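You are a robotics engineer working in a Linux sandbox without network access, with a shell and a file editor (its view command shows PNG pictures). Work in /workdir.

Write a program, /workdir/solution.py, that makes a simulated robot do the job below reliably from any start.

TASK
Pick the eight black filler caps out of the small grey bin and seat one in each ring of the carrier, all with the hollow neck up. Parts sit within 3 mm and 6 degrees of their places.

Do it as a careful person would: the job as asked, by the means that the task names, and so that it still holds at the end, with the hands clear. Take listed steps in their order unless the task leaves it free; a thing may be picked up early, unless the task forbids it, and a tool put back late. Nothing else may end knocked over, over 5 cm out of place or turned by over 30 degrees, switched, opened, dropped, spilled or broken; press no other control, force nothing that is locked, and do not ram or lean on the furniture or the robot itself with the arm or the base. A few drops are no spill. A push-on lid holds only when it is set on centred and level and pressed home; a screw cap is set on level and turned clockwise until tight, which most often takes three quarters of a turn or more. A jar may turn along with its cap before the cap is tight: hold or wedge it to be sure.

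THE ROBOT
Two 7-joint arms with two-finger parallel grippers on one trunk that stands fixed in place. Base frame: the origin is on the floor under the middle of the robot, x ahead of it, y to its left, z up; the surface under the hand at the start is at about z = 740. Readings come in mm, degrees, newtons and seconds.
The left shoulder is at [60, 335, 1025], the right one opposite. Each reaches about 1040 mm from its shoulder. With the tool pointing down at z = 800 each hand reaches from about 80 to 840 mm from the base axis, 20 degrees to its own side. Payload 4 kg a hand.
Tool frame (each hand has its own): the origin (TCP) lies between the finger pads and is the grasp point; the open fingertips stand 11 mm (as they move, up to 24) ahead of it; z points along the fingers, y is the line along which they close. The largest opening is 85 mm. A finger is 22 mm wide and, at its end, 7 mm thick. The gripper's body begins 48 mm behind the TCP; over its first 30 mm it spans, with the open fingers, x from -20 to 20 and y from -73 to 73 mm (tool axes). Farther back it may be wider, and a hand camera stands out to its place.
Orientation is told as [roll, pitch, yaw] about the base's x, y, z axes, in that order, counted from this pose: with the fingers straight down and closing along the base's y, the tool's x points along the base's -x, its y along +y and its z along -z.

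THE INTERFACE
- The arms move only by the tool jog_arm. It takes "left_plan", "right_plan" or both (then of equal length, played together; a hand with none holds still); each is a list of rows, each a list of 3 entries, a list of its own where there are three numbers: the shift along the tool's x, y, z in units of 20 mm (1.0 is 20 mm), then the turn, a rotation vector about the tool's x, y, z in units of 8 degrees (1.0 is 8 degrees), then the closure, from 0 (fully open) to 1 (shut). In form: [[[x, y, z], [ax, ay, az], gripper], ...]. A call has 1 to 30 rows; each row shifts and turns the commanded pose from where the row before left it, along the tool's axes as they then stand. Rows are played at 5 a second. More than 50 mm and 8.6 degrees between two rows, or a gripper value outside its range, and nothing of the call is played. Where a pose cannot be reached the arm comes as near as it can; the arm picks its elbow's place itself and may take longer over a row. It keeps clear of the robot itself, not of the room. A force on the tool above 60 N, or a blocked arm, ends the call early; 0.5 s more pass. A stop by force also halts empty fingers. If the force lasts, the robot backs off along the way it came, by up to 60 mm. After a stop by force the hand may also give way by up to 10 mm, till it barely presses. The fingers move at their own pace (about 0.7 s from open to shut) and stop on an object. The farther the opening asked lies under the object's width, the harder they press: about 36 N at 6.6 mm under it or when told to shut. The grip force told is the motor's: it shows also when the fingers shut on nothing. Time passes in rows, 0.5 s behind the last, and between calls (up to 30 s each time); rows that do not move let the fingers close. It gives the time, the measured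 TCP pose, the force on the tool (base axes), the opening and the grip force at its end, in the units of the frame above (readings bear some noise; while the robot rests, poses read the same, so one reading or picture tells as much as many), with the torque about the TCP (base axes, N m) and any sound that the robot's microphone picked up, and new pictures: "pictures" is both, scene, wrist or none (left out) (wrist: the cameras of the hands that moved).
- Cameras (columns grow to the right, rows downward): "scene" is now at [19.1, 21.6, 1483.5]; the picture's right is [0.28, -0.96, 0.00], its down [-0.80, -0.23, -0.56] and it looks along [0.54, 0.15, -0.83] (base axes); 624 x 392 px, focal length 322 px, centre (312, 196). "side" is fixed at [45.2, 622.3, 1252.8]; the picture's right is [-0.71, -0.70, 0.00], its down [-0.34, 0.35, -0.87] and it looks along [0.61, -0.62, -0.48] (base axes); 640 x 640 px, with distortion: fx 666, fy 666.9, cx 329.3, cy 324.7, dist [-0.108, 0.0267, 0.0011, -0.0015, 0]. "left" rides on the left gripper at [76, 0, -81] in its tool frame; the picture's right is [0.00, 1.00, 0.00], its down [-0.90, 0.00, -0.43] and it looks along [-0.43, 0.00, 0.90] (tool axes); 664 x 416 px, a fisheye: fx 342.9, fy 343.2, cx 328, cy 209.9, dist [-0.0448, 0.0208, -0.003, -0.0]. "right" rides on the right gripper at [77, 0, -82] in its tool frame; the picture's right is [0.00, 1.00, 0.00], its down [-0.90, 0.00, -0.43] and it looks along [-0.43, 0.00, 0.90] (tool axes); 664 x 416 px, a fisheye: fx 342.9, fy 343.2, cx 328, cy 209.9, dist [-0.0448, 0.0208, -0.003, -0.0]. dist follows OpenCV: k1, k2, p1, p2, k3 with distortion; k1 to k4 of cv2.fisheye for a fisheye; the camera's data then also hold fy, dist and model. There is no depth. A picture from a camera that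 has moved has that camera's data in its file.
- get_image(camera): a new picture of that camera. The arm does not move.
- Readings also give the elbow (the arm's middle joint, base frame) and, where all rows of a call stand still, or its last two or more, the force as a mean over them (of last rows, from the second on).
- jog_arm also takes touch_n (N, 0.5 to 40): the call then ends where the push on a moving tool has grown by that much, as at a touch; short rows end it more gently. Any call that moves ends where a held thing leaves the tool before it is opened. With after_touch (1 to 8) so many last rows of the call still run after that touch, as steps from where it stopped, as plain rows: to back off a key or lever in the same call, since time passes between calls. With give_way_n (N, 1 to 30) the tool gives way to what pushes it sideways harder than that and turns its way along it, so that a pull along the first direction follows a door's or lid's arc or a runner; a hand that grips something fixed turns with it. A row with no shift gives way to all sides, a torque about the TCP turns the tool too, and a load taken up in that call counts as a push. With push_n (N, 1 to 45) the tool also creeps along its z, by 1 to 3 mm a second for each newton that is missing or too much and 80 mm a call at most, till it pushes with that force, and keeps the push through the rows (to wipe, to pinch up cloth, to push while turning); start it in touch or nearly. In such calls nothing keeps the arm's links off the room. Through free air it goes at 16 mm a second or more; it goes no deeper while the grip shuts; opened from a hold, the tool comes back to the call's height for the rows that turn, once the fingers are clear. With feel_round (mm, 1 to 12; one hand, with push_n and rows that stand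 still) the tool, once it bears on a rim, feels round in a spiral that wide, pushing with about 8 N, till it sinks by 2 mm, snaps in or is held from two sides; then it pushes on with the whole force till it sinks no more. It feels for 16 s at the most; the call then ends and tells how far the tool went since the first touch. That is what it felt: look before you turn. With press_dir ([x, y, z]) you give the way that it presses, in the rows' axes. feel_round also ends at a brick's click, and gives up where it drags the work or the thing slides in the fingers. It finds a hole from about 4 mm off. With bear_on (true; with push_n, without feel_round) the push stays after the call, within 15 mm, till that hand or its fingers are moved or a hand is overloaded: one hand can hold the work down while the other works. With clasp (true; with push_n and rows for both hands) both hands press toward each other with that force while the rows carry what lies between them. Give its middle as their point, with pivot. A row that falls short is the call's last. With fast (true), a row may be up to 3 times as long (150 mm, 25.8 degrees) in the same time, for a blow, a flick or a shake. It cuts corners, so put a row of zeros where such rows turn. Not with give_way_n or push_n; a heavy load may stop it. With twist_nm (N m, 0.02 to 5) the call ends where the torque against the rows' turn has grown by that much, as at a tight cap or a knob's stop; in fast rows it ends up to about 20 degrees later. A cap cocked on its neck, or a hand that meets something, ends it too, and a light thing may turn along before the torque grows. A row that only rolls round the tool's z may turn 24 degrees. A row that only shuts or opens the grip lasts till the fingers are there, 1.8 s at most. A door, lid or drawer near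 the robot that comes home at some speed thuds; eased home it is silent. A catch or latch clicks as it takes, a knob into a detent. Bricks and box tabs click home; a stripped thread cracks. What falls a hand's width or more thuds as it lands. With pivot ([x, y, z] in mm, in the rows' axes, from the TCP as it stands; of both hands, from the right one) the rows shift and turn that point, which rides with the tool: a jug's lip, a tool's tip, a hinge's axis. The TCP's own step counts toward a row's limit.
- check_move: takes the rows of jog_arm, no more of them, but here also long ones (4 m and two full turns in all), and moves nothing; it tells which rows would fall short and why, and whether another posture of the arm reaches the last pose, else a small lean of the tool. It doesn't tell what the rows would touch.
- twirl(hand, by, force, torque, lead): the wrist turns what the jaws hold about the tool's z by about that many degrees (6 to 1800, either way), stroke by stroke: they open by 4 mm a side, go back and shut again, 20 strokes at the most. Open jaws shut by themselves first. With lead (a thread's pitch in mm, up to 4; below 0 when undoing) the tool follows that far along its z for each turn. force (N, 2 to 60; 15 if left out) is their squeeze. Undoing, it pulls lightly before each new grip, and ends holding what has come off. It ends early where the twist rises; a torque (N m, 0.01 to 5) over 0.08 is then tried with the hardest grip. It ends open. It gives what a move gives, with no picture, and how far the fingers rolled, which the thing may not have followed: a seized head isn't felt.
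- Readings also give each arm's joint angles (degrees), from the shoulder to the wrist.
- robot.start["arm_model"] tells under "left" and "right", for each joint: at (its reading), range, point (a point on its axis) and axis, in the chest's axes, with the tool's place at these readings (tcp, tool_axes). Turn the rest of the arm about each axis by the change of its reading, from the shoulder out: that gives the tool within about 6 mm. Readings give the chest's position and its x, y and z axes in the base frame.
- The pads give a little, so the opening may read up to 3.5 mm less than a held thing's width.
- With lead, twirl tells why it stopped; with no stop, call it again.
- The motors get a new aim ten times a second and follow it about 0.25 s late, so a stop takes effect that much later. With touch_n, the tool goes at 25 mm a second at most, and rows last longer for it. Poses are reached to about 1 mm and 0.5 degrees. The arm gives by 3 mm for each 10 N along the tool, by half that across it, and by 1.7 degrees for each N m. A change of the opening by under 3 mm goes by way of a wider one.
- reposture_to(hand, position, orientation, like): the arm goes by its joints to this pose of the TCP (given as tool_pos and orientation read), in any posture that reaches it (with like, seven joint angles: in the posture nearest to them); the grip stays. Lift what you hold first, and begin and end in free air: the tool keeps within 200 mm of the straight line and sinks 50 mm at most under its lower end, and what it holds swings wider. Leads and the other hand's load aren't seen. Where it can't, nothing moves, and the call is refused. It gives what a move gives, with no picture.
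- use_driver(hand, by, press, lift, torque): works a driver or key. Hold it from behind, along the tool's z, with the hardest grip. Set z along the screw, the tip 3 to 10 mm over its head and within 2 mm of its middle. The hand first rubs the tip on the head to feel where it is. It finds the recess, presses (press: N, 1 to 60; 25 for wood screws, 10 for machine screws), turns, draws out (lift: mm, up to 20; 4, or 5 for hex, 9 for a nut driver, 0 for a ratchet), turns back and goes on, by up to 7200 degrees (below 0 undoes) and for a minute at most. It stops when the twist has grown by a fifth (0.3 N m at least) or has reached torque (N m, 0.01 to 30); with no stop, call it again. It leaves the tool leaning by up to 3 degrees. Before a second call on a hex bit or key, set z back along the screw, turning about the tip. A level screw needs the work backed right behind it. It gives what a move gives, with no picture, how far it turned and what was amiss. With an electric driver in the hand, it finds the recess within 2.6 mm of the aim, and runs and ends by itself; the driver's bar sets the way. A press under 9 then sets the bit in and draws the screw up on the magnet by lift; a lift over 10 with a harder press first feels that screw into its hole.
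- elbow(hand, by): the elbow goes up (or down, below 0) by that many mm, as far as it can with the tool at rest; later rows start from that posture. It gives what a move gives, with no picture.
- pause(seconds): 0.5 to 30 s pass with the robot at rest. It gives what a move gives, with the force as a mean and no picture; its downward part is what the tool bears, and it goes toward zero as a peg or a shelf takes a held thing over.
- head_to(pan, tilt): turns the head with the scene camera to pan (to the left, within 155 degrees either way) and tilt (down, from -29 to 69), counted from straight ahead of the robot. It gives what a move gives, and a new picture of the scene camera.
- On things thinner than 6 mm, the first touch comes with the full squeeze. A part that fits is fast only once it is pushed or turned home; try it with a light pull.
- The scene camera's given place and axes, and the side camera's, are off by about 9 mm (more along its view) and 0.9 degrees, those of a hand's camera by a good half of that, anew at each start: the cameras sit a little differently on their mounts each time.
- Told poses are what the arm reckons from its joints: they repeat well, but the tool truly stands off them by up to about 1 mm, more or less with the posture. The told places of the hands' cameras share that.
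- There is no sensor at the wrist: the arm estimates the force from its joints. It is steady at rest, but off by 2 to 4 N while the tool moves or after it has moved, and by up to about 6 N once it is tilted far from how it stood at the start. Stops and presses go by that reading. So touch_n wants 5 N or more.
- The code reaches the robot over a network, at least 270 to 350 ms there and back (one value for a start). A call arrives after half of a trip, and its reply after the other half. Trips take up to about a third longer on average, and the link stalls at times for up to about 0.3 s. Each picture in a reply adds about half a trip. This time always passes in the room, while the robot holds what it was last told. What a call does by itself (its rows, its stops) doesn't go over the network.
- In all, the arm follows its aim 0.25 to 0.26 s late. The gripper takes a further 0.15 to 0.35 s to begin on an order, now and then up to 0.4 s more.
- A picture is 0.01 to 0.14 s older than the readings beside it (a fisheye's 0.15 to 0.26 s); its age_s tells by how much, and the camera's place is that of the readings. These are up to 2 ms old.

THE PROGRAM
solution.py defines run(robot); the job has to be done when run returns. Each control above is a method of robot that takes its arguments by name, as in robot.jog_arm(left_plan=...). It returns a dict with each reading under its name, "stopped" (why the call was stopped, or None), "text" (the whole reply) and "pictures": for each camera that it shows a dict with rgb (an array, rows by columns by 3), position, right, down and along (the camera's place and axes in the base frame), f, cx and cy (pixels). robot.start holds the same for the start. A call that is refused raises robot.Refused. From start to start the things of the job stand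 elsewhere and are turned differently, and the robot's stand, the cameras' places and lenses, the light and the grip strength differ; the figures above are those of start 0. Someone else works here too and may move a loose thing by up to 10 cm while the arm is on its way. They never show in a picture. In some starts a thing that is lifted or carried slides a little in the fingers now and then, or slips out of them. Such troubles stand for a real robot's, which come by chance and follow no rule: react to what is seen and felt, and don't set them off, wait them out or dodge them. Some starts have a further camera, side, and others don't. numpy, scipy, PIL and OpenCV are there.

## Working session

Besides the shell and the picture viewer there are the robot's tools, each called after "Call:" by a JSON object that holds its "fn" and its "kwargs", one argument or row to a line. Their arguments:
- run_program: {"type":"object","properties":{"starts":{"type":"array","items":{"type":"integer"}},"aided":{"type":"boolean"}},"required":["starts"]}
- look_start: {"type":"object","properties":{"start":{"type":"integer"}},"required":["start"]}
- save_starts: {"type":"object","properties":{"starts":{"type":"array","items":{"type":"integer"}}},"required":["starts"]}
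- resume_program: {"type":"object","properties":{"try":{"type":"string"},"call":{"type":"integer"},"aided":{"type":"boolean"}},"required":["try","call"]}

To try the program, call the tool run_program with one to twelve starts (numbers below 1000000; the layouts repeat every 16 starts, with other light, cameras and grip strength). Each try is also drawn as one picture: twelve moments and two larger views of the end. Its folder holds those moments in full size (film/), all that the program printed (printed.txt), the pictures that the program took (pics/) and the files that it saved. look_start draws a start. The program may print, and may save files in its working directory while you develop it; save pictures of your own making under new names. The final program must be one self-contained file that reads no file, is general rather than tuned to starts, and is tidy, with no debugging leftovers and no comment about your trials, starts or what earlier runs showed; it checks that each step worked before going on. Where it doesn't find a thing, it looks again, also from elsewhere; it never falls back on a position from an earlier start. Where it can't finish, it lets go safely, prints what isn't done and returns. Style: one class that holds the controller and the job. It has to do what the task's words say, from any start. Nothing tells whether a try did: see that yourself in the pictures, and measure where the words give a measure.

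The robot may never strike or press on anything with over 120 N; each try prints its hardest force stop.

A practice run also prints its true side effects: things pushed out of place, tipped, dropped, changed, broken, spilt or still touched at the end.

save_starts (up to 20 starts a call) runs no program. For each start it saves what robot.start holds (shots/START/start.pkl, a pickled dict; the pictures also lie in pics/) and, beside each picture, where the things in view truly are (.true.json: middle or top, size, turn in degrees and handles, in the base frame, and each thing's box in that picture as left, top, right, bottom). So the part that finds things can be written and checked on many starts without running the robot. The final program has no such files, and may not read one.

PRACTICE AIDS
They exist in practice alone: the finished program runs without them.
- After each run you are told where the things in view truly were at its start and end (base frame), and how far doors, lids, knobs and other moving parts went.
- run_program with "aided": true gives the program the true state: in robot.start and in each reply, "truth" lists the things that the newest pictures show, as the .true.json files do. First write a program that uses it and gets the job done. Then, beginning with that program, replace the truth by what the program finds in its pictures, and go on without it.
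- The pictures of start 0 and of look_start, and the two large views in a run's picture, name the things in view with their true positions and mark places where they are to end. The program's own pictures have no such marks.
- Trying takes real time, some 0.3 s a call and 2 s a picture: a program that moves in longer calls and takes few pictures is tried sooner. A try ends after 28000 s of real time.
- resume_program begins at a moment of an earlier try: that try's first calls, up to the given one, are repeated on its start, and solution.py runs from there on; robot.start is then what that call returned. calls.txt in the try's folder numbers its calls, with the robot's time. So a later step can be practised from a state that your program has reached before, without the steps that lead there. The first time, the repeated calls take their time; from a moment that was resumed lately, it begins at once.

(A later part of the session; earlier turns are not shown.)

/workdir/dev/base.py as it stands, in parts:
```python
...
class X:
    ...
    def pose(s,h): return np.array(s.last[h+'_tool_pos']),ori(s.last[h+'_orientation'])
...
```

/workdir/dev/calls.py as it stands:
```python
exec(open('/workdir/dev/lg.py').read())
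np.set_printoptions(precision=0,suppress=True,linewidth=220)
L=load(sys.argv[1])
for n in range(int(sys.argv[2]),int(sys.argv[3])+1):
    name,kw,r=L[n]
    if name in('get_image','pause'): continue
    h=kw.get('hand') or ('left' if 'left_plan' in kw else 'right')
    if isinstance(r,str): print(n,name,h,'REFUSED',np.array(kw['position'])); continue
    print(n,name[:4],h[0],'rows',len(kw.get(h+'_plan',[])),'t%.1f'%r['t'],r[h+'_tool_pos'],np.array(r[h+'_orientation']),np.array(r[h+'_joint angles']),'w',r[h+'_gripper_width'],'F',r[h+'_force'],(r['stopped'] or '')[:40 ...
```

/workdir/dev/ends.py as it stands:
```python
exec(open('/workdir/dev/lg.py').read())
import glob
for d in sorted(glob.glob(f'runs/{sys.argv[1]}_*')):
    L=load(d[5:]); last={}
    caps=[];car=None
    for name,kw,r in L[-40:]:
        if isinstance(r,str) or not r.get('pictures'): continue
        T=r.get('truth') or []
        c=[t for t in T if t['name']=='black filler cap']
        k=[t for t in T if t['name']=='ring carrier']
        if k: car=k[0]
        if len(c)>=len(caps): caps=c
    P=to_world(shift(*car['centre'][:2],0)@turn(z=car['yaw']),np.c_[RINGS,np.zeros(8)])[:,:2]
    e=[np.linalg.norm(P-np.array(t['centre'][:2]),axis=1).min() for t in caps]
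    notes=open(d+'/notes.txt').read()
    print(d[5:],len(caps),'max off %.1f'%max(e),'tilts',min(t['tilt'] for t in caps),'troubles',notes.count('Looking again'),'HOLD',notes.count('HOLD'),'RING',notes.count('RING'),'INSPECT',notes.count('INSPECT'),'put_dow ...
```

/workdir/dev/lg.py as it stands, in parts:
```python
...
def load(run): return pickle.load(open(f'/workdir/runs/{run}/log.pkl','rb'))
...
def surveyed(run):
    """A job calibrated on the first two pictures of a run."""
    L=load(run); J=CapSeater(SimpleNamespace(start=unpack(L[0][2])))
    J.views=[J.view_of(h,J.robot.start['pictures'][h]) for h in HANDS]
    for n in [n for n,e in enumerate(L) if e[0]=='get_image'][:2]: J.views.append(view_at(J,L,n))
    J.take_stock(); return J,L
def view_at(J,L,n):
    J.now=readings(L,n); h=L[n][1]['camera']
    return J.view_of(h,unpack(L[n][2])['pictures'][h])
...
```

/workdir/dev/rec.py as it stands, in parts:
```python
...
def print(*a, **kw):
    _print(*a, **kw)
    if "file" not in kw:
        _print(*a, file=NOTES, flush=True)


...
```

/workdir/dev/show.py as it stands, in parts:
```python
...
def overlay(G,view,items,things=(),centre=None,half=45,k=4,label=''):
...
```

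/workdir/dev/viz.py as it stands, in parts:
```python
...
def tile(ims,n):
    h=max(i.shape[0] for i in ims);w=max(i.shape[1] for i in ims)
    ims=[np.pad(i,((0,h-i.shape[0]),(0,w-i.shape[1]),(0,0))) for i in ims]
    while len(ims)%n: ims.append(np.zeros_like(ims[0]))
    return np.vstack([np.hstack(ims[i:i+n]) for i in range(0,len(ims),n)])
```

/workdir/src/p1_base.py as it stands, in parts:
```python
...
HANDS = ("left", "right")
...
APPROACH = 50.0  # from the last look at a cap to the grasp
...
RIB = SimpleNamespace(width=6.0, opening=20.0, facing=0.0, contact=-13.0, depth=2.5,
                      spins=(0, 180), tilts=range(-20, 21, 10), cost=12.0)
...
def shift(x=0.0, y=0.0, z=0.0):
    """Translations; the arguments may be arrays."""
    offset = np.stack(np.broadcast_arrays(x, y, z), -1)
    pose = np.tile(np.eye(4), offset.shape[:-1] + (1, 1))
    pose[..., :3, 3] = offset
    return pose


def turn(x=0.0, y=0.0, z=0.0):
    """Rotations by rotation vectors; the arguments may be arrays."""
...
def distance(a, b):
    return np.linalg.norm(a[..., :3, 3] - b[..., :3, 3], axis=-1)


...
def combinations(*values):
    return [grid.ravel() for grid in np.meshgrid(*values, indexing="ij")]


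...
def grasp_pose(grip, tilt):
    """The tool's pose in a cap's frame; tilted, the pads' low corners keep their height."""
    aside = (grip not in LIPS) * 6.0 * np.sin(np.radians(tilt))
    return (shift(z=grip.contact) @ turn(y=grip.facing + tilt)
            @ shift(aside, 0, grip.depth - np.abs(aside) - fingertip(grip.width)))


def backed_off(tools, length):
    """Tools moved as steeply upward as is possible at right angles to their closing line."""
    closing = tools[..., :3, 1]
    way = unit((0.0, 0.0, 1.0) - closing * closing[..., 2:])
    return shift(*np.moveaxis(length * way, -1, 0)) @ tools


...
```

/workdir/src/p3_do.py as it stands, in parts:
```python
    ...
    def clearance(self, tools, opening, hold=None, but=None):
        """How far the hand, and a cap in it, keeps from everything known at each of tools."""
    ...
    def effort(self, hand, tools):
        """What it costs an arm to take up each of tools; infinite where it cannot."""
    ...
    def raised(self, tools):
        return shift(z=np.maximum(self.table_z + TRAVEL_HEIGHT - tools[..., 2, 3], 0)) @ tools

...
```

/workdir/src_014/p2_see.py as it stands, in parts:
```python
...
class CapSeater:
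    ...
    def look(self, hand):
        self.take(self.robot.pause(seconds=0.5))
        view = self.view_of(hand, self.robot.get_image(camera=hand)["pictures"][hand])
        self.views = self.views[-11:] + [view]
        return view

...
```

Call:
{"fn": "run_program", "kwargs": {
  "starts": [212,213,214,215,228,229,230,231,217,219,221,226],
  "aided": true
}}

```text
start 212: the program ran to its end; ended at 545 s after 249 calls; force stops 0; side effects: none; picture: runs/026_start212/film.png
truly, at the start (base frame, mm): ring carrier middle [585.0, 224.0, 772.0], turned 163.0 degrees; black filler cap middle [588.0, -22.0, 762.0], turned -70.0 degrees; black filler cap middle [565.0, -309.0, 757.0], turned 102.0 degrees; black filler cap middle [584.0, -200.0, 762.0], turned 160.0 degrees; black filler cap middle [671.0, -60.0, 762.0], turned 70.0 degrees; black filler cap middle [678.0, -158.0, 762.0], turned -140.0 degrees; black filler cap middle [760.0, -21.0, 762.0], turned -20.0 degrees; black filler cap middle [756.0, -108.0, 762.0], turned 115.0 degrees; black filler cap middle [780.0, -299.0, 757.0], turned -89.0 degrees; small parts bin middle [672.0, -110.0, 770.0], turned -90.0 degrees
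truly, at the end (base frame, mm): ring carrier middle [585.0, 224.0, 772.0], turned 163.0 degrees; black filler cap middle [641.0, 272.0, 803.0], turned -32.0 degrees; black filler cap middle [681.0, 127.0, 803.0], turned -120.0 degrees; black filler cap middle [489.0, 320.0, 803.0], turned -62.0 degrees; black filler cap middle [719.0, 249.0, 803.0], turned 74.0 degrees; black filler cap middle [566.0, 297.0, 803.0], turned -63.0 degrees; black filler cap middle [604.0, 151.0, 803.0], turned 124.0 degrees; black filler cap middle [529.0, 175.0, 803.0], turned 118.0 degrees; black filler cap middle [452.0, 198.0, 803.0], turned -165.0 degrees
Done: all caps were seen to sit in their rings.
end: t 544.9 calls 249 cpu 62 filled 8

start 213: the program ran to its end; ended at 571 s after 244 calls; force stops 0; side effects: none; picture: runs/026_start213/film.png
truly, at the start (base frame, mm): ring carrier middle [604.0, 271.0, 772.0], turned 83.0 degrees; black filler cap middle [538.0, -72.0, 762.0], turned -70.0 degrees; black filler cap middle [394.0, -197.0, 757.0], turned 0.0 degrees; black filler cap middle [534.0, -250.0, 762.0], turned 160.0 degrees; black filler cap middle [621.0, -109.0, 762.0], turned 70.0 degrees; black filler cap middle [629.0, -207.0, 762.0], turned -140.0 degrees; black filler cap middle [854.0, -268.0, 757.0], turned -94.0 degrees; black filler cap middle [706.0, -158.0, 762.0], turned 115.0 degrees; black filler cap middle [598.0, -357.0, 757.0], turned -46.0 degrees; small parts bin middle [622.0, -160.0, 770.0], turned -90.0 degrees; leaflet middle [897.0, 61.0, 873.0], turned -90.0 degrees
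truly, at the end (base frame, mm): ring carrier middle [604.0, 271.0, 772.0], turned 83.0 degrees; black filler cap middle [674.0, 303.0, 803.0], turned -30.0 degrees; black filler cap middle [545.0, 319.0, 803.0], turned -139.0 degrees; black filler cap middle [653.0, 145.0, 803.0], turned -73.0 degrees; black filler cap middle [682.0, 383.0, 803.0], turned 82.0 degrees; black filler cap middle [663.0, 224.0, 803.0], turned -82.0 degrees; black filler cap middle [536.0, 239.0, 803.0], turned 109.0 degrees; black filler cap middle [527.0, 160.0, 803.0], turned -139.0 degrees; black filler cap middle [554.0, 398.0, 803.0], turned -44.0 degrees; small parts bin middle [622.0, -160.0, 770.0], turned -90.0 degrees
Done: all caps were seen to sit in their rings.
end: t 570.6 calls 244 cpu 70 filled 8

start 214: the program ran to its end; ended at 621 s after 263 calls; force stops 0; side effects: none; picture: runs/026_start214/film.png
truly, at the start (base frame, mm): ring carrier middle [593.0, 242.0, 772.0], turned 101.0 degrees; black filler cap middle [538.0, -72.0, 762.0], turned -70.0 degrees; black filler cap middle [504.0, -154.0, 762.0], turned -7.0 degrees; black filler cap middle [534.0, -250.0, 762.0], turned 160.0 degrees; black filler cap middle [621.0, -109.0, 762.0], turned 70.0 degrees; black filler cap middle [629.0, -207.0, 762.0], turned -140.0 degrees; black filler cap middle [737.0, -47.0, 762.0], turned 143.0 degrees; black filler cap middle [706.0, -158.0, 762.0], turned 115.0 degrees; black filler cap middle [708.0, -248.0, 762.0], turned 50.0 degrees; small parts bin middle [622.0, -160.0, 770.0], turned -90.0 degrees
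truly, at the end (base frame, mm): ring carrier middle [593.0, 242.0, 772.0], turned 101.0 degrees; black filler cap middle [648.0, 293.0, 803.0], turned -22.0 degrees; black filler cap middle [506.0, 347.0, 803.0], turned -53.0 degrees; black filler cap middle [678.0, 136.0, 803.0], turned -78.0 degrees; black filler cap middle [633.0, 372.0, 803.0], turned 82.0 degrees; black filler cap middle [663.0, 215.0, 803.0], turned -63.0 degrees; black filler cap middle [539.0, 190.0, 803.0], turned -151.0 degrees; black filler cap middle [553.0, 112.0, 803.0], turned 112.0 degrees; black filler cap middle [522.0, 269.0, 803.0], turned -60.0 degrees; small parts bin middle [622.0, -160.0, 770.0], turned -90.0 degrees
Looking again: a cap slipped out of the right hand.
Done: all caps were seen to sit in their rings.
end: t 621.2 calls 263 cpu 75 filled 8

start 215: the program ran to its end; ended at 573 s after 260 calls; force stops 0; side effects: none; picture: runs/026_start215/film.png
truly, at the start (base frame, mm): ring carrier middle [585.0, 265.0, 772.0], turned -176.0 degrees; black filler cap middle [588.0, -22.0, 762.0], turned -70.0 degrees; black filler cap middle [488.0, -113.0, 757.0], turned 53.0 degrees; black filler cap middle [584.0, -200.0, 762.0], turned 160.0 degrees; black filler cap middle [671.0, -59.0, 762.0], turned 70.0 degrees; black filler cap middle [679.0, -157.0, 762.0], turned -140.0 degrees; black filler cap middle [910.0, -175.0, 757.0], turned 14.0 degrees; black filler cap middle [756.0, -108.0, 762.0], turned 115.0 degrees; black filler cap middle [758.0, -198.0, 762.0], turned 50.0 degrees; small parts bin middle [672.0, -110.0, 770.0], turned -90.0 degrees
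truly, at the end (base frame, mm): ring carrier middle [585.0, 265.0, 772.0], turned -176.0 degrees; black filler cap middle [629.0, 204.0, 803.0], turned -56.0 degrees; black filler cap middle [700.0, 338.0, 803.0], turned 11.0 degrees; black filler cap middle [710.0, 209.0, 803.0], turned -48.0 degrees; black filler cap middle [471.0, 192.0, 803.0], turned 63.0 degrees; black filler cap middle [460.0, 320.0, 803.0], turned -53.0 degrees; black filler cap middle [540.0, 326.0, 803.0], turned 93.0 degrees; black filler cap middle [549.0, 197.0, 803.0], turned 66.0 degrees; black filler cap middle [620.0, 332.0, 803.0], turned -12.0 degrees
Done: all caps were seen to sit in their rings.
end: t 573.3 calls 260 cpu 59 filled 8

start 228: the program ran to its end; ended at 562 s after 256 calls; force stops 0; side effects: none; picture: runs/026_start228/film.png
truly, at the start (base frame, mm): ring carrier middle [585.0, 224.0, 772.0], turned 163.0 degrees; black filler cap middle [588.0, -22.0, 762.0], turned -70.0 degrees; black filler cap middle [565.0, -309.0, 757.0], turned 102.0 degrees; black filler cap middle [584.0, -200.0, 762.0], turned 160.0 degrees; black filler cap middle [671.0, -60.0, 762.0], turned 70.0 degrees; black filler cap middle [678.0, -158.0, 762.0], turned -140.0 degrees; black filler cap middle [760.0, -21.0, 762.0], turned -20.0 degrees; black filler cap middle [756.0, -108.0, 762.0], turned 115.0 degrees; black filler cap middle [780.0, -299.0, 757.0], turned -89.0 degrees; small parts bin middle [672.0, -110.0, 770.0], turned -90.0 degrees
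truly, at the end (base frame, mm): ring carrier middle [585.0, 224.0, 772.0], turned 163.0 degrees; black filler cap middle [642.0, 273.0, 803.0], turned -63.0 degrees; black filler cap middle [680.0, 127.0, 803.0], turned -121.0 degrees; black filler cap middle [489.0, 320.0, 803.0], turned -62.0 degrees; black filler cap middle [718.0, 249.0, 803.0], turned 120.0 degrees; black filler cap middle [566.0, 297.0, 803.0], turned -62.0 degrees; black filler cap middle [605.0, 151.0, 803.0], turned 129.0 degrees; black filler cap middle [527.0, 174.0, 803.0], turned 126.0 degrees; black filler cap middle [451.0, 199.0, 803.0], turned -165.0 degrees
Done: all caps were seen to sit in their rings.
end: t 561.9 calls 256 cpu 60 filled 8

start 229: the program ran to its end; ended at 553 s after 236 calls; force stops 0; side effects: none; picture: runs/026_start229/film.png
truly, at the start (base frame, mm): ring carrier middle [604.0, 271.0, 772.0], turned 83.0 degrees; black filler cap middle [538.0, -72.0, 762.0], turned -70.0 degrees; black filler cap middle [394.0, -197.0, 757.0], turned 0.0 degrees; black filler cap middle [534.0, -250.0, 762.0], turned 160.0 degrees; black filler cap middle [621.0, -109.0, 762.0], turned 70.0 degrees; black filler cap middle [629.0, -207.0, 762.0], turned -140.0 degrees; black filler cap middle [854.0, -268.0, 757.0], turned -94.0 degrees; black filler cap middle [706.0, -158.0, 762.0], turned 115.0 degrees; black filler cap middle [598.0, -357.0, 757.0], turned -46.0 degrees; small parts bin middle [622.0, -160.0, 770.0], turned -90.0 degrees; leaflet middle [897.0, 61.0, 873.0], turned -90.0 degrees
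truly, at the end (base frame, mm): ring carrier middle [604.0, 271.0, 772.0], turned 83.0 degrees; black filler cap middle [673.0, 302.0, 803.0], turned -23.0 degrees; black filler cap middle [545.0, 319.0, 803.0], turned 87.0 degrees; black filler cap middle [653.0, 145.0, 803.0], turned -81.0 degrees; black filler cap middle [682.0, 382.0, 803.0], turned 80.0 degrees; black filler cap middle [664.0, 224.0, 803.0], turned -81.0 degrees; black filler cap middle [536.0, 239.0, 803.0], turned 110.0 degrees; black filler cap middle [527.0, 160.0, 803.0], turned -141.0 degrees; black filler cap middle [555.0, 398.0, 803.0], turned -52.0 degrees; small parts bin middle [622.0, -160.0, 770.0], turned -90.0 degrees
Done: all caps were seen to sit in their rings.
end: t 552.4 calls 236 cpu 67 filled 8

start 230: the program ran to its end; ended at 507 s after 239 calls; force stops 0; side effects: none; picture: runs/026_start230/film.png
truly, at the start (base frame, mm): ring carrier middle [593.0, 242.0, 772.0], turned 101.0 degrees; black filler cap middle [538.0, -72.0, 762.0], turned -70.0 degrees; black filler cap middle [504.0, -154.0, 762.0], turned -7.0 degrees; black filler cap middle [534.0, -250.0, 762.0], turned 160.0 degrees; black filler cap middle [621.0, -109.0, 762.0], turned 70.0 degrees; black filler cap middle [629.0, -207.0, 762.0], turned -140.0 degrees; black filler cap middle [737.0, -47.0, 762.0], turned 143.0 degrees; black filler cap middle [706.0, -158.0, 762.0], turned 115.0 degrees; black filler cap middle [708.0, -248.0, 762.0], turned 50.0 degrees; small parts bin middle [622.0, -160.0, 770.0], turned -90.0 degrees
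truly, at the end (base frame, mm): ring carrier middle [593.0, 242.0, 772.0], turned 101.0 degrees; black filler cap middle [648.0, 293.0, 803.0], turned -19.0 degrees; black filler cap middle [506.0, 347.0, 803.0], turned 55.0 degrees; black filler cap middle [678.0, 136.0, 803.0], turned -78.0 degrees; black filler cap middle [632.0, 372.0, 803.0], turned 151.0 degrees; black filler cap middle [663.0, 214.0, 803.0], turned -63.0 degrees; black filler cap middle [538.0, 190.0, 803.0], turned -146.0 degrees; black filler cap middle [553.0, 111.0, 803.0], turned 162.0 degrees; black filler cap middle [522.0, 268.0, 803.0], turned -39.0 degrees; small parts bin middle [622.0, -160.0, 770.0], turned -90.0 degrees
Done: all caps were seen to sit in their rings.
end: t 506.7 calls 239 cpu 57 filled 8

start 231: the program ran to its end; ended at 555 s after 255 calls; force stops 0; side effects: none; picture: runs/026_start231/film.png
truly, at the start (base frame, mm): ring carrier middle [585.0, 265.0, 772.0], turned -176.0 degrees; black filler cap middle [588.0, -22.0, 762.0], turned -70.0 degrees; black filler cap middle [488.0, -113.0, 757.0], turned 53.0 degrees; black filler cap middle [584.0, -200.0, 762.0], turned 160.0 degrees; black filler cap middle [671.0, -59.0, 762.0], turned 70.0 degrees; black filler cap middle [679.0, -157.0, 762.0], turned -140.0 degrees; black filler cap middle [910.0, -175.0, 757.0], turned 14.0 degrees; black filler cap middle [756.0, -108.0, 762.0], turned 115.0 degrees; black filler cap middle [758.0, -198.0, 762.0], turned 50.0 degrees; small parts bin middle [672.0, -110.0, 770.0], turned -90.0 degrees
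truly, at the end (base frame, mm): ring carrier middle [585.0, 265.0, 772.0], turned -176.0 degrees; black filler cap middle [630.0, 204.0, 803.0], turned -40.0 degrees; black filler cap middle [700.0, 337.0, 803.0], turned -93.0 degrees; black filler cap middle [550.0, 198.0, 803.0], turned -100.0 degrees; black filler cap middle [709.0, 210.0, 803.0], turned 110.0 degrees; black filler cap middle [470.0, 193.0, 803.0], turned -70.0 degrees; black filler cap middle [540.0, 325.0, 803.0], turned 79.0 degrees; black filler cap middle [460.0, 320.0, 803.0], turned -133.0 degrees; black filler cap middle [620.0, 331.0, 803.0], turned -146.0 degrees
Done: all caps were seen to sit in their rings.
end: t 555.1 calls 255 cpu 71 filled 8

start 217: the program ran to its end; ended at 514 s after 240 calls; force stops 0; side effects: none; picture: runs/026_start217/film.png
truly, at the start (base frame, mm): ring carrier middle [585.0, 92.0, 772.0], turned 12.0 degrees; black filler cap middle [538.0, -172.0, 762.0], turned -70.0 degrees; black filler cap middle [517.0, -450.0, 757.0], turned 85.0 degrees; black filler cap middle [534.0, -350.0, 762.0], turned 160.0 degrees; black filler cap middle [621.0, -209.0, 762.0], turned 70.0 degrees; black filler cap middle [629.0, -307.0, 762.0], turned -140.0 degrees; black filler cap middle [710.0, -171.0, 762.0], turned -20.0 degrees; black filler cap middle [706.0, -258.0, 762.0], turned 115.0 degrees; black filler cap middle [872.0, -345.0, 757.0], turned -80.0 degrees; small parts bin middle [622.0, -260.0, 770.0], turned -90.0 degrees; leaflet middle [894.0, -49.0, 873.0], turned -89.0 degrees
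truly, at the end (base frame, mm): ring carrier middle [585.0, 92.0, 772.0], turned 12.0 degrees; black filler cap middle [716.0, 54.0, 803.0], turned -91.0 degrees; black filler cap middle [689.0, 179.0, 803.0], turned 11.0 degrees; black filler cap middle [611.0, 163.0, 803.0], turned -91.0 degrees; black filler cap middle [482.0, 4.0, 803.0], turned 72.0 degrees; black filler cap middle [637.0, 38.0, 803.0], turned -130.0 degrees; black filler cap middle [533.0, 146.0, 803.0], turned -70.0 degrees; black filler cap middle [560.0, 21.0, 803.0], turned 131.0 degrees; black filler cap middle [454.0, 129.0, 803.0], turned 121.0 degrees; small parts bin middle [622.0, -260.0, 770.0], turned -90.0 degrees
Done: all caps were seen to sit in their rings.
end: t 513.7 calls 240 cpu 70 filled 8

start 219: the program ran to its end; ended at 547 s after 244 calls; force stops 0; side effects: none; picture: runs/026_start219/film.png
truly, at the start (base frame, mm): ring carrier middle [563.0, 235.0, 772.0], turned 64.0 degrees; black filler cap middle [538.0, -72.0, 762.0], turned -70.0 degrees; black filler cap middle [543.0, -164.0, 762.0], turned 25.0 degrees; black filler cap middle [534.0, -250.0, 762.0], turned 160.0 degrees; black filler cap middle [621.0, -109.0, 762.0], turned 70.0 degrees; black filler cap middle [629.0, -207.0, 762.0], turned -140.0 degrees; black filler cap middle [710.0, -71.0, 762.0], turned -20.0 degrees; black filler cap middle [706.0, -158.0, 762.0], turned 115.0 degrees; black filler cap middle [878.0, -227.0, 757.0], turned -69.0 degrees; small parts bin middle [622.0, -160.0, 770.0], turned -90.0 degrees
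truly, at the end (base frame, mm): ring carrier middle [563.0, 235.0, 772.0], turned 64.0 degrees; black filler cap middle [603.0, 172.0, 803.0], turned -117.0 degrees; black filler cap middle [557.0, 371.0, 803.0], turned 67.0 degrees; black filler cap middle [487.0, 227.0, 803.0], turned -87.0 degrees; black filler cap middle [569.0, 99.0, 803.0], turned 49.0 degrees; black filler cap middle [638.0, 242.0, 803.0], turned -87.0 degrees; black filler cap middle [522.0, 299.0, 803.0], turned 136.0 degrees; black filler cap middle [673.0, 315.0, 803.0], turned 142.0 degrees; black filler cap middle [452.0, 154.0, 803.0], turned -125.0 degrees; small parts bin middle [622.0, -160.0, 770.0], turned -90.0 degrees
Done: all caps were seen to sit in their rings.
end: t 546.4 calls 244 cpu 64 filled 8

start 221: the program ran to its end; ended at 550 s after 248 calls; force stops 0; side effects: none; picture: runs/026_start221/film.png
truly, at the start (base frame, mm): ring carrier middle [633.0, 373.0, 772.0], turned 105.0 degrees; black filler cap middle [588.0, -22.0, 762.0], turned -70.0 degrees; black filler cap middle [487.0, -82.0, 757.0], turned 22.0 degrees; black filler cap middle [584.0, -200.0, 762.0], turned 160.0 degrees; black filler cap middle [671.0, -59.0, 762.0], turned 70.0 degrees; black filler cap middle [679.0, -157.0, 762.0], turned -140.0 degrees; black filler cap middle [760.0, -21.0, 762.0], turned -20.0 degrees; black filler cap middle [756.0, -108.0, 762.0], turned 115.0 degrees; black filler cap middle [758.0, -198.0, 762.0], turned 50.0 degrees; small parts bin middle [672.0, -110.0, 770.0], turned -90.0 degrees
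truly, at the end (base frame, mm): ring carrier middle [633.0, 373.0, 772.0], turned 105.0 degrees; black filler cap middle [685.0, 428.0, 803.0], turned -15.0 degrees; black filler cap middle [725.0, 274.0, 803.0], turned 38.0 degrees; black filler cap middle [601.0, 241.0, 803.0], turned -83.0 degrees; black filler cap middle [665.0, 506.0, 803.0], turned 77.0 degrees; black filler cap middle [581.0, 318.0, 803.0], turned -60.0 degrees; black filler cap middle [561.0, 396.0, 803.0], turned -153.0 degrees; black filler cap middle [706.0, 351.0, 803.0], turned 136.0 degrees; black filler cap middle [540.0, 473.0, 803.0], turned -108.0 degrees
Looking again: no loose cap is found within reach.
Done: all caps were seen to sit in their rings.
end: t 549.7 calls 248 cpu 75 filled 8

start 226: the program ran to its end; ended at 524 s after 231 calls; force stops 0; side effects: none; picture: runs/026_start226/film.png
truly, at the start (base frame, mm): ring carrier middle [612.0, 370.0, 772.0], turned -111.0 degrees; black filler cap middle [538.0, 28.0, 762.0], turned -70.0 degrees; black filler cap middle [842.0, -144.0, 757.0], turned -149.0 degrees; black filler cap middle [534.0, -150.0, 762.0], turned 160.0 degrees; black filler cap middle [621.0, -10.0, 762.0], turned 70.0 degrees; black filler cap middle [628.0, -108.0, 762.0], turned -140.0 degrees; black filler cap middle [710.0, 29.0, 762.0], turned -20.0 degrees; black filler cap middle [706.0, -58.0, 762.0], turned 115.0 degrees; black filler cap middle [481.0, -257.0, 757.0], turned 126.0 degrees; small parts bin middle [622.0, -60.0, 770.0], turned -90.0 degrees
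truly, at the end (base frame, mm): ring carrier middle [612.0, 370.0, 772.0], turned -111.0 degrees; black filler cap middle [659.0, 311.0, 803.0], turned -67.0 degrees; black filler cap middle [539.0, 356.0, 803.0], turned -170.0 degrees; black filler cap middle [629.0, 235.0, 803.0], turned -66.0 degrees; black filler cap middle [715.0, 460.0, 803.0], turned 161.0 degrees; black filler cap middle [510.0, 280.0, 803.0], turned -67.0 degrees; black filler cap middle [567.0, 431.0, 803.0], turned 143.0 degrees; black filler cap middle [686.0, 385.0, 803.0], turned -170.0 degrees; black filler cap middle [595.0, 505.0, 803.0], turned -128.0 degrees
Done: all caps were seen to sit in their rings.
end: t 524.0 calls 231 cpu 70 filled 8
```

```bash
cd /workdir && sed -i 's/L\[-40:\]/L[-50:]/' dev/ends.py && python3 dev/ends.py 026; grep -E "HOLD|RING|put_down|stopped|reach|gone|Looking|plan none" runs/026_*/notes.txt | cut -c10-190; grep -B8 -A8 "Looking again" runs/026_start221/notes.txt | cut -c1-230
```

```text
026_start212 8 max off 1.8 tilts 180 troubles 0 HOLD 0 RING 0 INSPECT 2 put_down 0 REFUSED 0 stopped 0 reach 0
026_start213 8 max off 1.6 tilts 180 troubles 0 HOLD 2 RING 0 INSPECT 1 put_down 0 REFUSED 1 stopped 0 reach 0
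026_start214 8 max off 1.4 tilts 180 troubles 1 HOLD 0 RING 0 INSPECT 0 put_down 0 REFUSED 1 stopped 2 reach 0
026_start215 8 max off 1.5 tilts 180 troubles 0 HOLD 0 RING 1 INSPECT 3 put_down 0 REFUSED 0 stopped 0 reach 0
026_start217 8 max off 1.2 tilts 180 troubles 0 HOLD 0 RING 0 INSPECT 1 put_down 0 REFUSED 1 stopped 0 reach 0
026_start219 8 max off 1.5 tilts 180 troubles 0 HOLD 0 RING 1 INSPECT 1 put_down 0 REFUSED 0 stopped 0 reach 0
026_start221 8 max off 1.3 tilts 180 troubles 1 HOLD 0 RING 0 INSPECT 0 put_down 0 REFUSED 1 stopped 0 reach 0
026_start226 8 max off 2.0 tilts 180 troubles 0 HOLD 0 RING 0 INSPECT 0 put_down 0 REFUSED 0 stopped 0 reach 0
026_start228 8 max off 1.3 tilts 180 troubles 0 HOLD 0 RING 0 INSPECT 3 put_down 0 REFUSED 0 stopped 0 reach 0
026_start229 8 max off 1.4 tilts 180 troubles 0 HOLD 0 RING 0 INSPECT 0 put_down 0 REFUSED 1 stopped 0 reach 0
026_start230 8 max off 1.4 tilts 180 troubles 0 HOLD 0 RING 0 INSPECT 1 put_down 0 REFUSED 1 stopped 0 reach 0
026_start231 8 max off 1.2 tilts 180 troubles 0 HOLD 0 RING 0 INSPECT 2 put_down 0 REFUSED 0 stopped 0 reach 0
start213/notes.txt:[174s #68]   HOLD 2.1 [-1.9 -0.  -0.6] -0.4 traced [0.89] err [ 0.4 -0.7  1.2] tilt 180/179
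start213/notes.txt:[344s #147]   HOLD 3.8 [-1.   0.  -3.5] -0.8 traced [0.94] err [ 0.4 -0.3  1.2] tilt 179/179
start214/notes.txt:   #204 jog_arm heard: thud | stopped in row 1 (right hand): the held thing left the tool; the commanded p
start214/notes.txt:Looking again: a cap slipped out of the right hand.
start214/notes.txt:   #251 jog_arm stopped in row 11 (left hand): the force on the tool changed by as much as was asked; the 
start215/notes.txt:[204s #92]   RING 3 amiss err [-0.6  0.1  0.2] tilt 180/180
start219/notes.txt:[214s #95]   RING 3 amiss err [-0.5  0.   0.9] tilt 180/180
start221/notes.txt:[420s #195]   look_at gone
start221/notes.txt:[420s #195] plan none
start221/notes.txt:Looking again: no loose cap is found within reach.
[394s #182]   hold 0.1 [ 0.  0. -0.] -0.0 traced [0.96] err [ 0.4  0.1 -0.6] tilt 180/179
[398s #183]   release left F [0.4, -0.3, 5.7] cap at [540.6 473.4 803.5] carrier err [-0.5  0.5]
[402s #187]   ring 7 seated err [ 0.6  0.7 -0.2] tilt 180/180
[402s #187] plan right 53.8 13.0 tilt 20 cost 7.3 [759.5 -21.3 761.2]
[415s #192]   look_at err [-0.6  0.1  0.3] tilt 1/0 2 views; caps 1
[415s #192] plan right 53.8 13.0 tilt 20 cost 5.9 [759.4 -20.9 762.3]
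[420s #195]   look_at gone
[420s #195] plan none
Looking again: no loose cap is found within reach.
[438s #203] plan right 53.8 13.0 tilt 10 cost 4.8 [708.2 -33.4 761.7]
[438s #203] survey: filled [0, 1, 2, 3, 4, 5, 7] doubtful [] table 739.3 carrier [633.7 373.6 739.3] bin [ 671.1 -109.6  739.3] caps [(708, -33, 761, 179)]
[438s #203] plan right 53.8 13.0 tilt 10 cost 4.8 [708.2 -33.4 761.7]
[453s #208]   look_at err [-1.1  0.4 -0.1] tilt 0/0 3 views; caps 1
[453s #208] plan right 53.8 13.0 tilt 10 cost 4.3 [707.9 -33.6 761.9]
[458s #211]   look_at err [-1.6  0.2  0.2] tilt 0/0 3 views; caps 1
[464s #213]   grasp right 53.3 F [-0.6, 1.3, 0.5]
[466s #214] turn_over right
```

View /workdir/runs/026_start214/film.png

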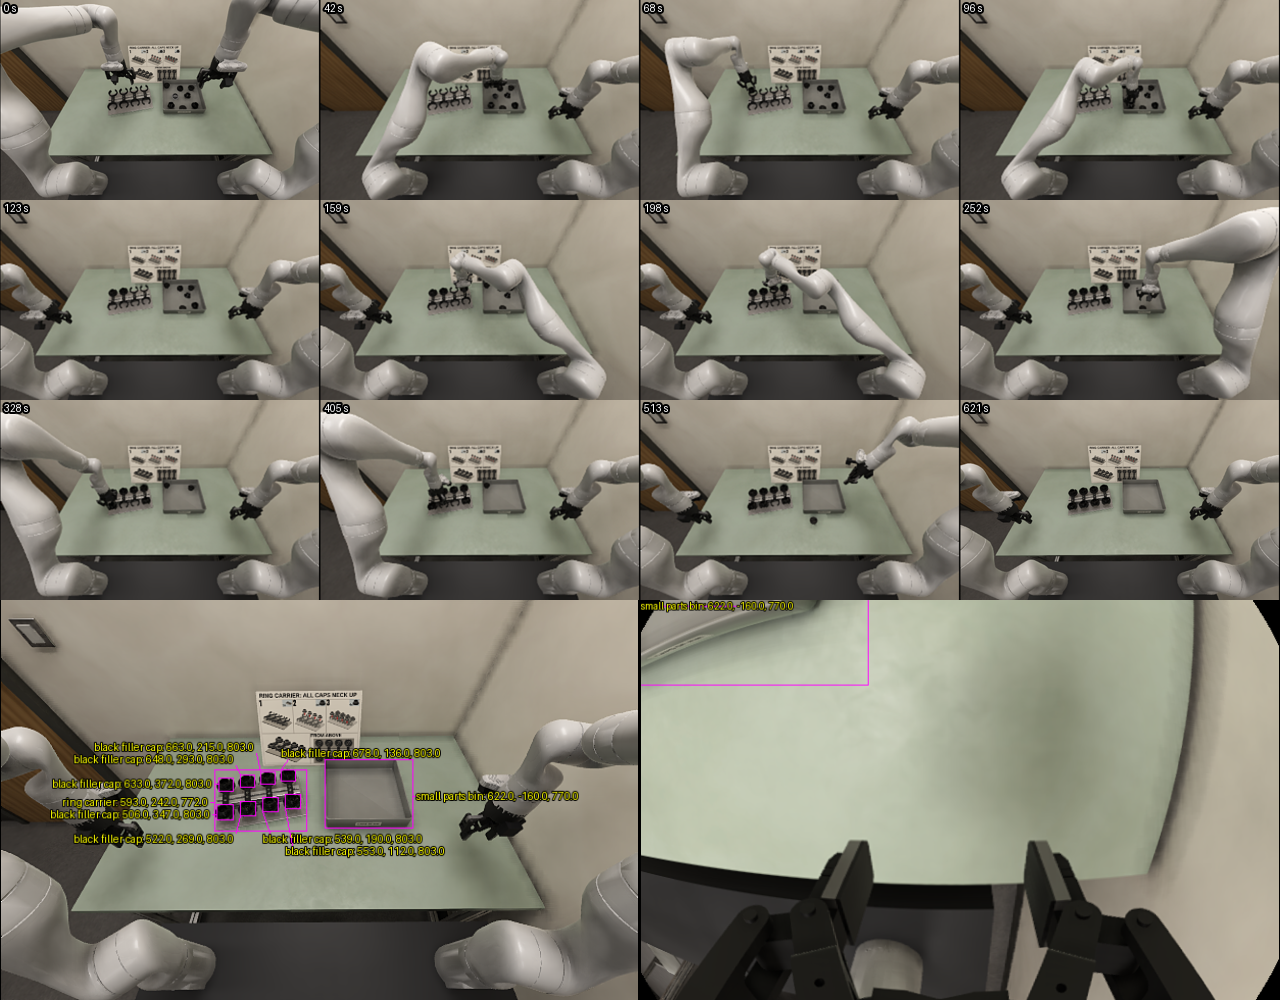

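```bash
cd /workdir && grep -A40 "#19[0-9]\]" runs/026_start214/notes.txt | cut -c1-200 | head -44; python3 dev/calls.py 026_start214 193 205;  python3 dev/calls.py 026_start214 245 253
```

```text
[429s #192]   look_at err [ 0.7 -0.2 -1.2] tilt 1/0 3 views; caps 1
[429s #192] plan right 6.0 2.5 tilt -20 cost 13.7 [737.7 -47.2 760.8]
[434s #195]   look_at err [ 0.7 -1.8 -0.7] tilt 0/0 1 views; caps 1
[439s #197]   grasp right 5.5 F [0.5, -0.4, 3.1]
[441s #198] turn_over right
   #204 jog_arm heard: thud | stopped in row 1 (right hand): the held thing left the tool; the commanded p
Looking again: a cap slipped out of the right hand.
[501s #218] plan right 53.8 13.0 tilt 0 cost 4.6 [409.4 -82.1 756.4]
[501s #218] survey: filled [0, 1, 2, 3, 4, 6, 7] doubtful [] table 739.1 carrier [593.1 241.6 739.1] bin [ 621.9 -160.6  739.1] caps [(409, -82, 756, 179)]
[501s #218] plan right 53.8 13.0 tilt 0 cost 4.6 [409.4 -82.1 756.4]
[520s #223]   look_at err [ 0.6 -1.  -0.4] tilt 0/0 3 views; caps 1
[520s #223] plan right 53.8 13.0 tilt 0 cost 4.1 [409.6 -82.  756.6]
[525s #226]   look_at err [ 0.6 -1.  -0.1] tilt 0/0 3 views; caps 1
[532s #228]   grasp right 53.2 F [-0.8, 0.4, 1.3]
[534s #229] turn_over right
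[553s #238]   hold 0.5 [ 0.1 -0.1 -0.5] -0.0 traced [0.9, 0.74] err [-0.7 -0.3 -0.4] tilt 90/90
[560s #240]   grasp left 37.2 F [0.3, 2.6, 2.7]
[560s #240]   release right F [3.8, -7.1, -4.6] cap at [420.   -0.4 949.2] carrier err [ 0.1 -0.4]
[570s #243] seat left
[579s #247]   hold 0.4 [0.2 0.  0.3] -0.0 traced [0.89] err [ 0.1 -0.4  0.3] tilt 180/180
[584s #250]   hold 0.1 [-0.  -0.   0.1] -0.0 traced [0.87] err [-0.5  0.4  0.4] tilt 180/180
   #251 jog_arm stopped in row 11 (left hand): the force on the tool changed by as much as was asked; the 
[589s #251]   release left F [-1.4, 2.2, 5.3] cap at [538.2 190.5 803.8] carrier err [-0.   0.1]
[593s #255]   ring 5 seated err [-1.   0.5 -0.7] tilt 180/180
[608s #261] survey: filled [0, 1, 2, 3, 4, 5, 6, 7] doubtful [] table 738.6 carrier [592.8 242.1 738.6] bin [ 622.  -161.   738.6] caps []
Done: all caps were seen to sit in their rings.
end: t 621.2 calls 263 cpu 75 filled 8
193 jog_ r rows 3 t432.3 [732.8, -44.2, 846.3] [ -0. -20. -37.] [ 30.  64.  -1.  38.  20.  71. 107.] w 19.6 F [-1.0, -1.8, 1.1] 
196 jog_ r rows 10 t437.6 [732.9, -44.4, 798.5] [  0. -20. -37.] [ 30.  67.  -0.  42.  21.  64. 104.] w 19.9 F [-0.9, -0.4, 3.0] 
197 jog_ r rows 1 t439.1 [733.1, -44.1, 798.6] [  0. -20. -37.] [ 30.  67.  -1.  42.  21.  64. 104.] w 5.5 F [0.5, -0.4, 3.1] 
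198 jog_ r rows 5 t441.0 [732.6, -44.0, 882.1] [  0. -20. -37.] [ 30.  62.  -2.  36.  20.  74. 108.] w 5.5 F [0.1, -0.1, 0.4] 
199 jog_ l rows 1 t442.7 [330.2, 530.1, 919.3] [  0.  -0. 180.] [-35.  14.   2. 117.  -1.  49.  38.] w 51.7 F [-0.6, -0.2, 2.0] 
200 repo r rows 0 t445.9 [548.5, -69.8, 907.5] [-23.  27. -72.] [ 14.  59.  -3.  45. -22. 100.  98.] w 5.1 F [4.2, -2.1, -0.5] 
201 repo r rows 0 t449.8 [424.3, -95.9, 902.7] [ -71.   42. -153.] [ -9.  54.  -2. 107. -64.  82. 115.] w 4.8 F [6.6, -5.1, -4.5] 
202 repo l rows 0 t455.4 [419.9, 34.3, 898.8] [  90.  -45. -180.] [ -3.  63.  -1. 120. -87.  88.  48.] w 51.7 F [-1.5, 3.4, 4.3] 
204 jog_ l rows 1 t457.9 [420.0, 34.5, 899.0] [  90.  -45. -180.] [ -3.  63.  -1. 120. -87.  88.  48.] w 51.7 F [-0.8, 3.1, 5.2] stopped in row 1 (right hand): the held 
205 repo l rows 0 t463.4 [329.7, 529.8, 919.1] [   0.   -0. -180.] [-35.  14.   2. 117.  -0.  49.  37.] w 51.7 F [-1.8, -0.7, 1.4] 
245 repo l rows 0 t577.8 [538.2, 189.7, 884.6] [ 0. -0. 56.] [ 17.  34.   2.  90.  -1.  56. 108.] w 37.2 F [-1.2, -0.6, 1.0] 
248 jog_ l rows 8 t582.6 [537.7, 190.7, 851.9] [-0.  0. 56.] [ 16.  37.   1.  92.  -1.  51. 109.] w 37.2 F [-0.9, 2.0, 2.2] 
251 jog_ l rows 11 t588.7 [538.3, 190.6, 829.1] [ 0.  0. 56.] [ 16.  39.   1.  93.  -1.  48. 108.] w 37.2 F [-1.4, 2.2, 5.3] stopped in row 11 (left hand): the force
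252 jog_ l rows 1 t590.3 [538.4, 190.5, 829.1] [ 0.  0. 56.] [ 16.  39.   1.  93.  -1.  48. 108.] w 51.1 F [-1.0, 1.7, 3.9] 
253 jog_ l rows 3 t591.8 [538.1, 191.5, 884.7] [ 0.  0. 56.] [ 16.  35.   0.  90.  -0.  56. 108.] w 51.1 F [-1.6, -0.1, 1.0] 
```

```bash
cd /workdir && cat > dev/ribs.py <<'E'
import glob,re,pickle,sys
import numpy as np
for f in sorted(glob.glob('runs/0*/notes.txt')):
    d=f.split('/')[1]
    if int(d[:3])<8: continue
    s=open(f).read().split('\n'); L=None
    for i,l in enumerate(s):
        m=re.search(r'#(\d+)\]\s+grasp (\w+) ([\d.]+)',l)
        if m and 2<float(m[3])<10:
            try: L=L or pickle.load(open(f'runs/{d}/log.pkl','rb'))
            except Exception: break
            n,h=int(m[1]),m[2]; w=[]
            for name,kw,r in L[n:n+20]:
                if isinstance(r,str): continue
                x=r[h+'_gripper_width']
                if x>9: break
                if not w or w[-1]!=x: w.append(x)
                if x<1: break
            plan=[x for x in s[max(0,i-4):i] if ' plan ' in x]; look=[x for x in s[max(0,i-2):i] if 'look_at' in x]
            hold=[x for x in s[i:i+6] if re.search('hold|HOLD|DROP',x)]
            print(d,n,h[0],re.search(r'tilt (\S+)',plan[-1])[1] if plan else '',re.search(r'err (\[.*?\])',look[-1])[1] if look and 'err' in look[-1] else '',w,L[n][2][h+'_finger_force'],hold[0].split(']',1)[1][:44] if hold else '')
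E
python3 dev/ribs.py; grep -c "slipped" runs/0*/printed.txt | grep -v ":0"
```

```text
runs/009_start18/printed.txt:1
runs/009_start27/printed.txt:1
runs/010_start32/printed.txt:2
runs/010_start33/printed.txt:3
runs/010_start40/printed.txt:4
runs/010_start42/printed.txt:4
runs/010_start43/printed.txt:1
runs/010_start45/printed.txt:1
runs/010_start46/printed.txt:3
runs/010_start47/printed.txt:4
runs/014_start116/printed.txt:3
runs/014_start120/printed.txt:3
runs/014_start123/printed.txt:4
runs/014_start136/printed.txt:4
runs/014_start144/printed.txt:3
runs/014_start149/printed.txt:4
runs/014_start154/printed.txt:4
runs/014_start43/printed.txt:3
runs/023_start123/printed.txt:2
runs/023_start130/printed.txt:2
runs/023_start136/printed.txt:2
runs/023_start141/printed.txt:2
runs/023_start143/printed.txt:3
runs/023_start144/printed.txt:2
runs/023_start149/printed.txt:2
runs/023_start154/printed.txt:2
runs/024_start135/printed.txt:1
runs/024_start139/printed.txt:3
runs/024_start143/printed.txt:3
runs/024_start154/printed.txt:3
runs/026_start214/printed.txt:1Traceback (most recent call last):
  File "/workdir/dev/ribs.py", line 15, in <module>
    x=r[h+'_gripper_width']
      ~^^^^^^^^^^^^^^^^^^^^
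KeyError: 'right_gripper_width'
```

```bash
cd /workdir && sed -i "s/if isinstance(r,str): continue/if isinstance(r,str) or h+'_gripper_width' not in r: continue/" dev/ribs.py && python3 dev/ribs.py; for r in 009_start18 009_start27; do grep -B5 "slipped" runs/$r/notes.txt | cut -c1-160; done
```

```text
009_start22 201 r 20 [0.4 0.6 0.2] [5.6] 32.1    hold 0.2 [ 0.1 -0.1  0. ] -0.0 traced [0.
026_start214 197 r -20 [ 0.7 -1.8 -0.7] [5.5, 5.1, 4.8, 0.0] 25.5 
026_start230 196 r -20 [ 0.6 -0.7 -0.7] [5.6] 29.5    hold 0.7 [ 0.6 -0.1 -0.3] -0.0 traced [0.
[39s #11] plan left 38.2 tilt -10 cost 0.3 [621.2  -9.7 763.1]
[45s #14]   look_at err [ 0.1 -0.9  1. ] tilt 162/162 3 views; caps 8
[53s #16]   grasp left 38.0 F [-1.0, -0.7, 0.6]
[55s #17] seat left
   #19 reposture_to heard: thud | stopped (left hand): the held thing left the tool; the commanded pose is now
Looking again: a cap slipped out of the left hand.
[333s #165] plan left 38.2 tilt -10 cost 0.4 [400.6  29.7 756.4]
[339s #169]   look_at err [  0.6  -0.3 -99.7] tilt 162/180 2 views; caps 3
[339s #169] plan left 38.2 tilt -10 cost 0.3 [400.6  29.7 756.3]
[344s #172]   look_at err [  0.7  -0.2 -99.8] tilt 162/180 3 views; caps 3
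[351s #174]   grasp left 39.2 F [-0.3, -0.5, -0.1]
Looking again: a cap slipped out of the left hand.
```

```bash
cd /workdir && cat dev/lg.py | head -60; grep -n "plan right 6.0" runs/026_start214/notes.txt runs/026_start230/notes.txt runs/009_start22/notes.txt | cut -c1-150
```

```text
import sys,time,pickle,glob,numpy as np,cv2
sys.path.insert(0,'/workdir/dev')
np.set_printoptions(precision=1,suppress=True,linewidth=190)
exec(''.join(open('/workdir/src/'+f).read() for f in ('p1_base.py','p2_see.py','p3_do.py')))
def unpack(r):
    r=dict(r); r['pictures']={k:dict(p,rgb=cv2.imdecode(np.frombuffer(p['rgb'],np.uint8),1)) for k,p in r['pictures'].items()}; return r
def load(run): return pickle.load(open(f'/workdir/runs/{run}/log.pkl','rb'))
def readings(L,n):
    while isinstance(L[n][2],str) or 'left_tool_pos' not in L[n][2]: n-=1
    return L[n][2]
def true_cap(t):
    c=np.array(t['centre'],float)
    return shift(*c)@turn(z=t['yaw'])@turn(t['tilt']-180)
import show
from viz import tile
class Stop(BaseException): pass
class Replay:
    """Gives the recorded replies in order, whatever is asked; stops after call n."""
    Refused=type('Refused',(Exception,),{})
    def __init__(s,L,n): s.L,s.i,s.n=L,0,n; s.start=unpack(L[0][2])
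    def __getattr__(s,name):
        def call(**kw):
            if s.i>=s.n or s.i+1>=len(s.L) or s.L[s.i+1][0]!=name: raise Stop(f'{s.i} {name}')
            s.i+=1; r=s.L[s.i][2]
            if isinstance(r,str): raise s.Refused(r)
            return unpack(r)
        return call
def surveyed(run):
    """A job calibrated on the first two pictures of a run."""
    L=load(run); J=CapSeater(SimpleNamespace(start=unpack(L[0][2])))
    J.views=[J.view_of(h,J.robot.start['pictures'][h]) for h in HANDS]
    for n in [n for n,e in enumerate(L) if e[0]=='get_image'][:2]: J.views.append(view_at(J,L,n))
    J.take_stock(); return J,L
def view_at(J,L,n):
    J.now=readings(L,n); h=L[n][1]['camera']
    return J.view_of(h,unpack(L[n][2])['pictures'][h])
def truth_caps(L,n): return [t for t in L[n][2]['truth'] if 'cap' in t['name']]
G=globals()
class U(pickle.Unpickler):
    def persistent_load(s,k): return G[k]
def wrapped(): pass
def snap(run,n):
    d,loc=U(open(f'/tmp/snap_{run}_{n}.pkl','rb')).load(); L=load(run)
    J=CapSeater(SimpleNamespace(start=unpack(L[0][2]))); d.pop("step",0); vars(J).update(d); return J,L,loc
runs/026_start214/notes.txt:82:[416s #187] plan right 6.0 2.5 tilt -20 cost 14.8 [737.7 -47.2 760.8]
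runs/026_start214/notes.txt:84:[429s #192] plan right 6.0 2.5 tilt -20 cost 13.7 [737.7 -47.2 760.8]
runs/026_start230/notes.txt:82:[390s #186] plan right 6.0 2.5 tilt -20 cost 15.0 [738.1 -46.5 761. ]
runs/026_start230/notes.txt:84:[403s #191] plan right 6.0 2.5 tilt -20 cost 13.9 [738.1 -46.5 761. ]
runs/009_start22/notes.txt:83:[379s #191] plan right 6.0 tilt 20 cost 14.3 [737.4 -46.4 762.2]
runs/009_start22/notes.txt:85:[386s #196] plan right 6.0 tilt 20 cost 14.0 [737.4 -46.4 762.2]
```

```bash
cd /workdir && cat > dev/t_rib.py <<'E'
exec(open('/workdir/dev/lg.py').read())
J,L=surveyed('026_start214')
cap=min(J.caps,key=lambda c:distance(c.pose,shift(737,-47,761))); J.caps=[cap]
print(cap.pose[:3,3])
for depth in (2.5,3.8):
  RIB.depth=depth
  spins,tilts=combinations(RIB.spins,RIB.tilts); grip=RIB
  tools=cap.pose@turn(z=spins)@grasp_pose(grip,tilts); high=J.raised(backed_off(tools,APPROACH))
  way=[high]+[backed_off(tools,l) for l in (22,10,0)]
  print(spins,tilts); print(np.array([J.clearance(p,grip.opening,but=cap) for p in way]))
  for h in HANDS: print(h,J.effort(h,tools),J.effort(h,high))
v=view_at(J,L,195)
ims=[show.overlay(G,v,[(cap,(0,255,0))],[],centre=cap.pose[:3,3],half=110,k=2.5,label='195')]
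v=view_at(J,L,192)
ims+=[show.overlay(G,v,[(cap,(0,255,0))],[],centre=cap.pose[:3,3],half=110,k=2.5,label='192')]
cv2.imwrite('v/a.png',tile(ims,2))
E
python3 dev/t_rib.py
```

```text
[737.7 -47.2 760.8]
[  0   0   0   0   0 180 180 180 180 180] [-20 -10   0  10  20 -20 -10   0  10  20]
[[ 16.   34.   55.   72.   78.9  78.9  72.   60.   51.   39. ]
 [ -5.   11.3  10.6  10.8  10.8  10.8  10.8  10.6  11.3  12.1]
 [-11.    7.   10.4   9.6   8.3   8.3   9.6  10.4  10.3   8.7]
 [-14.    4.   10.4   8.8   6.3   6.3   8.8  10.4   9.1   5.8]]
left [inf inf inf inf 0.3 2.1 inf inf inf inf] [inf inf inf inf 0.3 2.2 inf inf inf inf]
right [inf inf inf 0.8 0.3 0.9 1.3 inf inf inf] [inf inf inf inf 0.4 0.9 inf inf inf inf]
[  0   0   0   0   0 180 180 180 180 180] [-20 -10   0  10  20 -20 -10   0  10  20]
[[ 16.   34.   55.   72.   78.9  78.9  72.   60.   51.   39. ]
 [ -5.   10.7  10.4  10.8  11.   11.   10.8  10.4  10.7  11.9]
 [-11.    7.   10.4   9.6   8.5   8.5   9.6  10.4  10.2   9. ]
 [-14.    4.   10.4   8.7   6.2   6.2   8.7  10.4   8.9   5.7]]
left [inf inf inf inf 0.3 2.1 inf inf inf inf] [inf inf inf inf 0.3 2.2 inf inf inf inf]
right [inf inf inf 0.8 0.3 0.9 1.3 inf inf inf] [inf inf inf inf 0.4 0.9 inf inf inf inf]
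```

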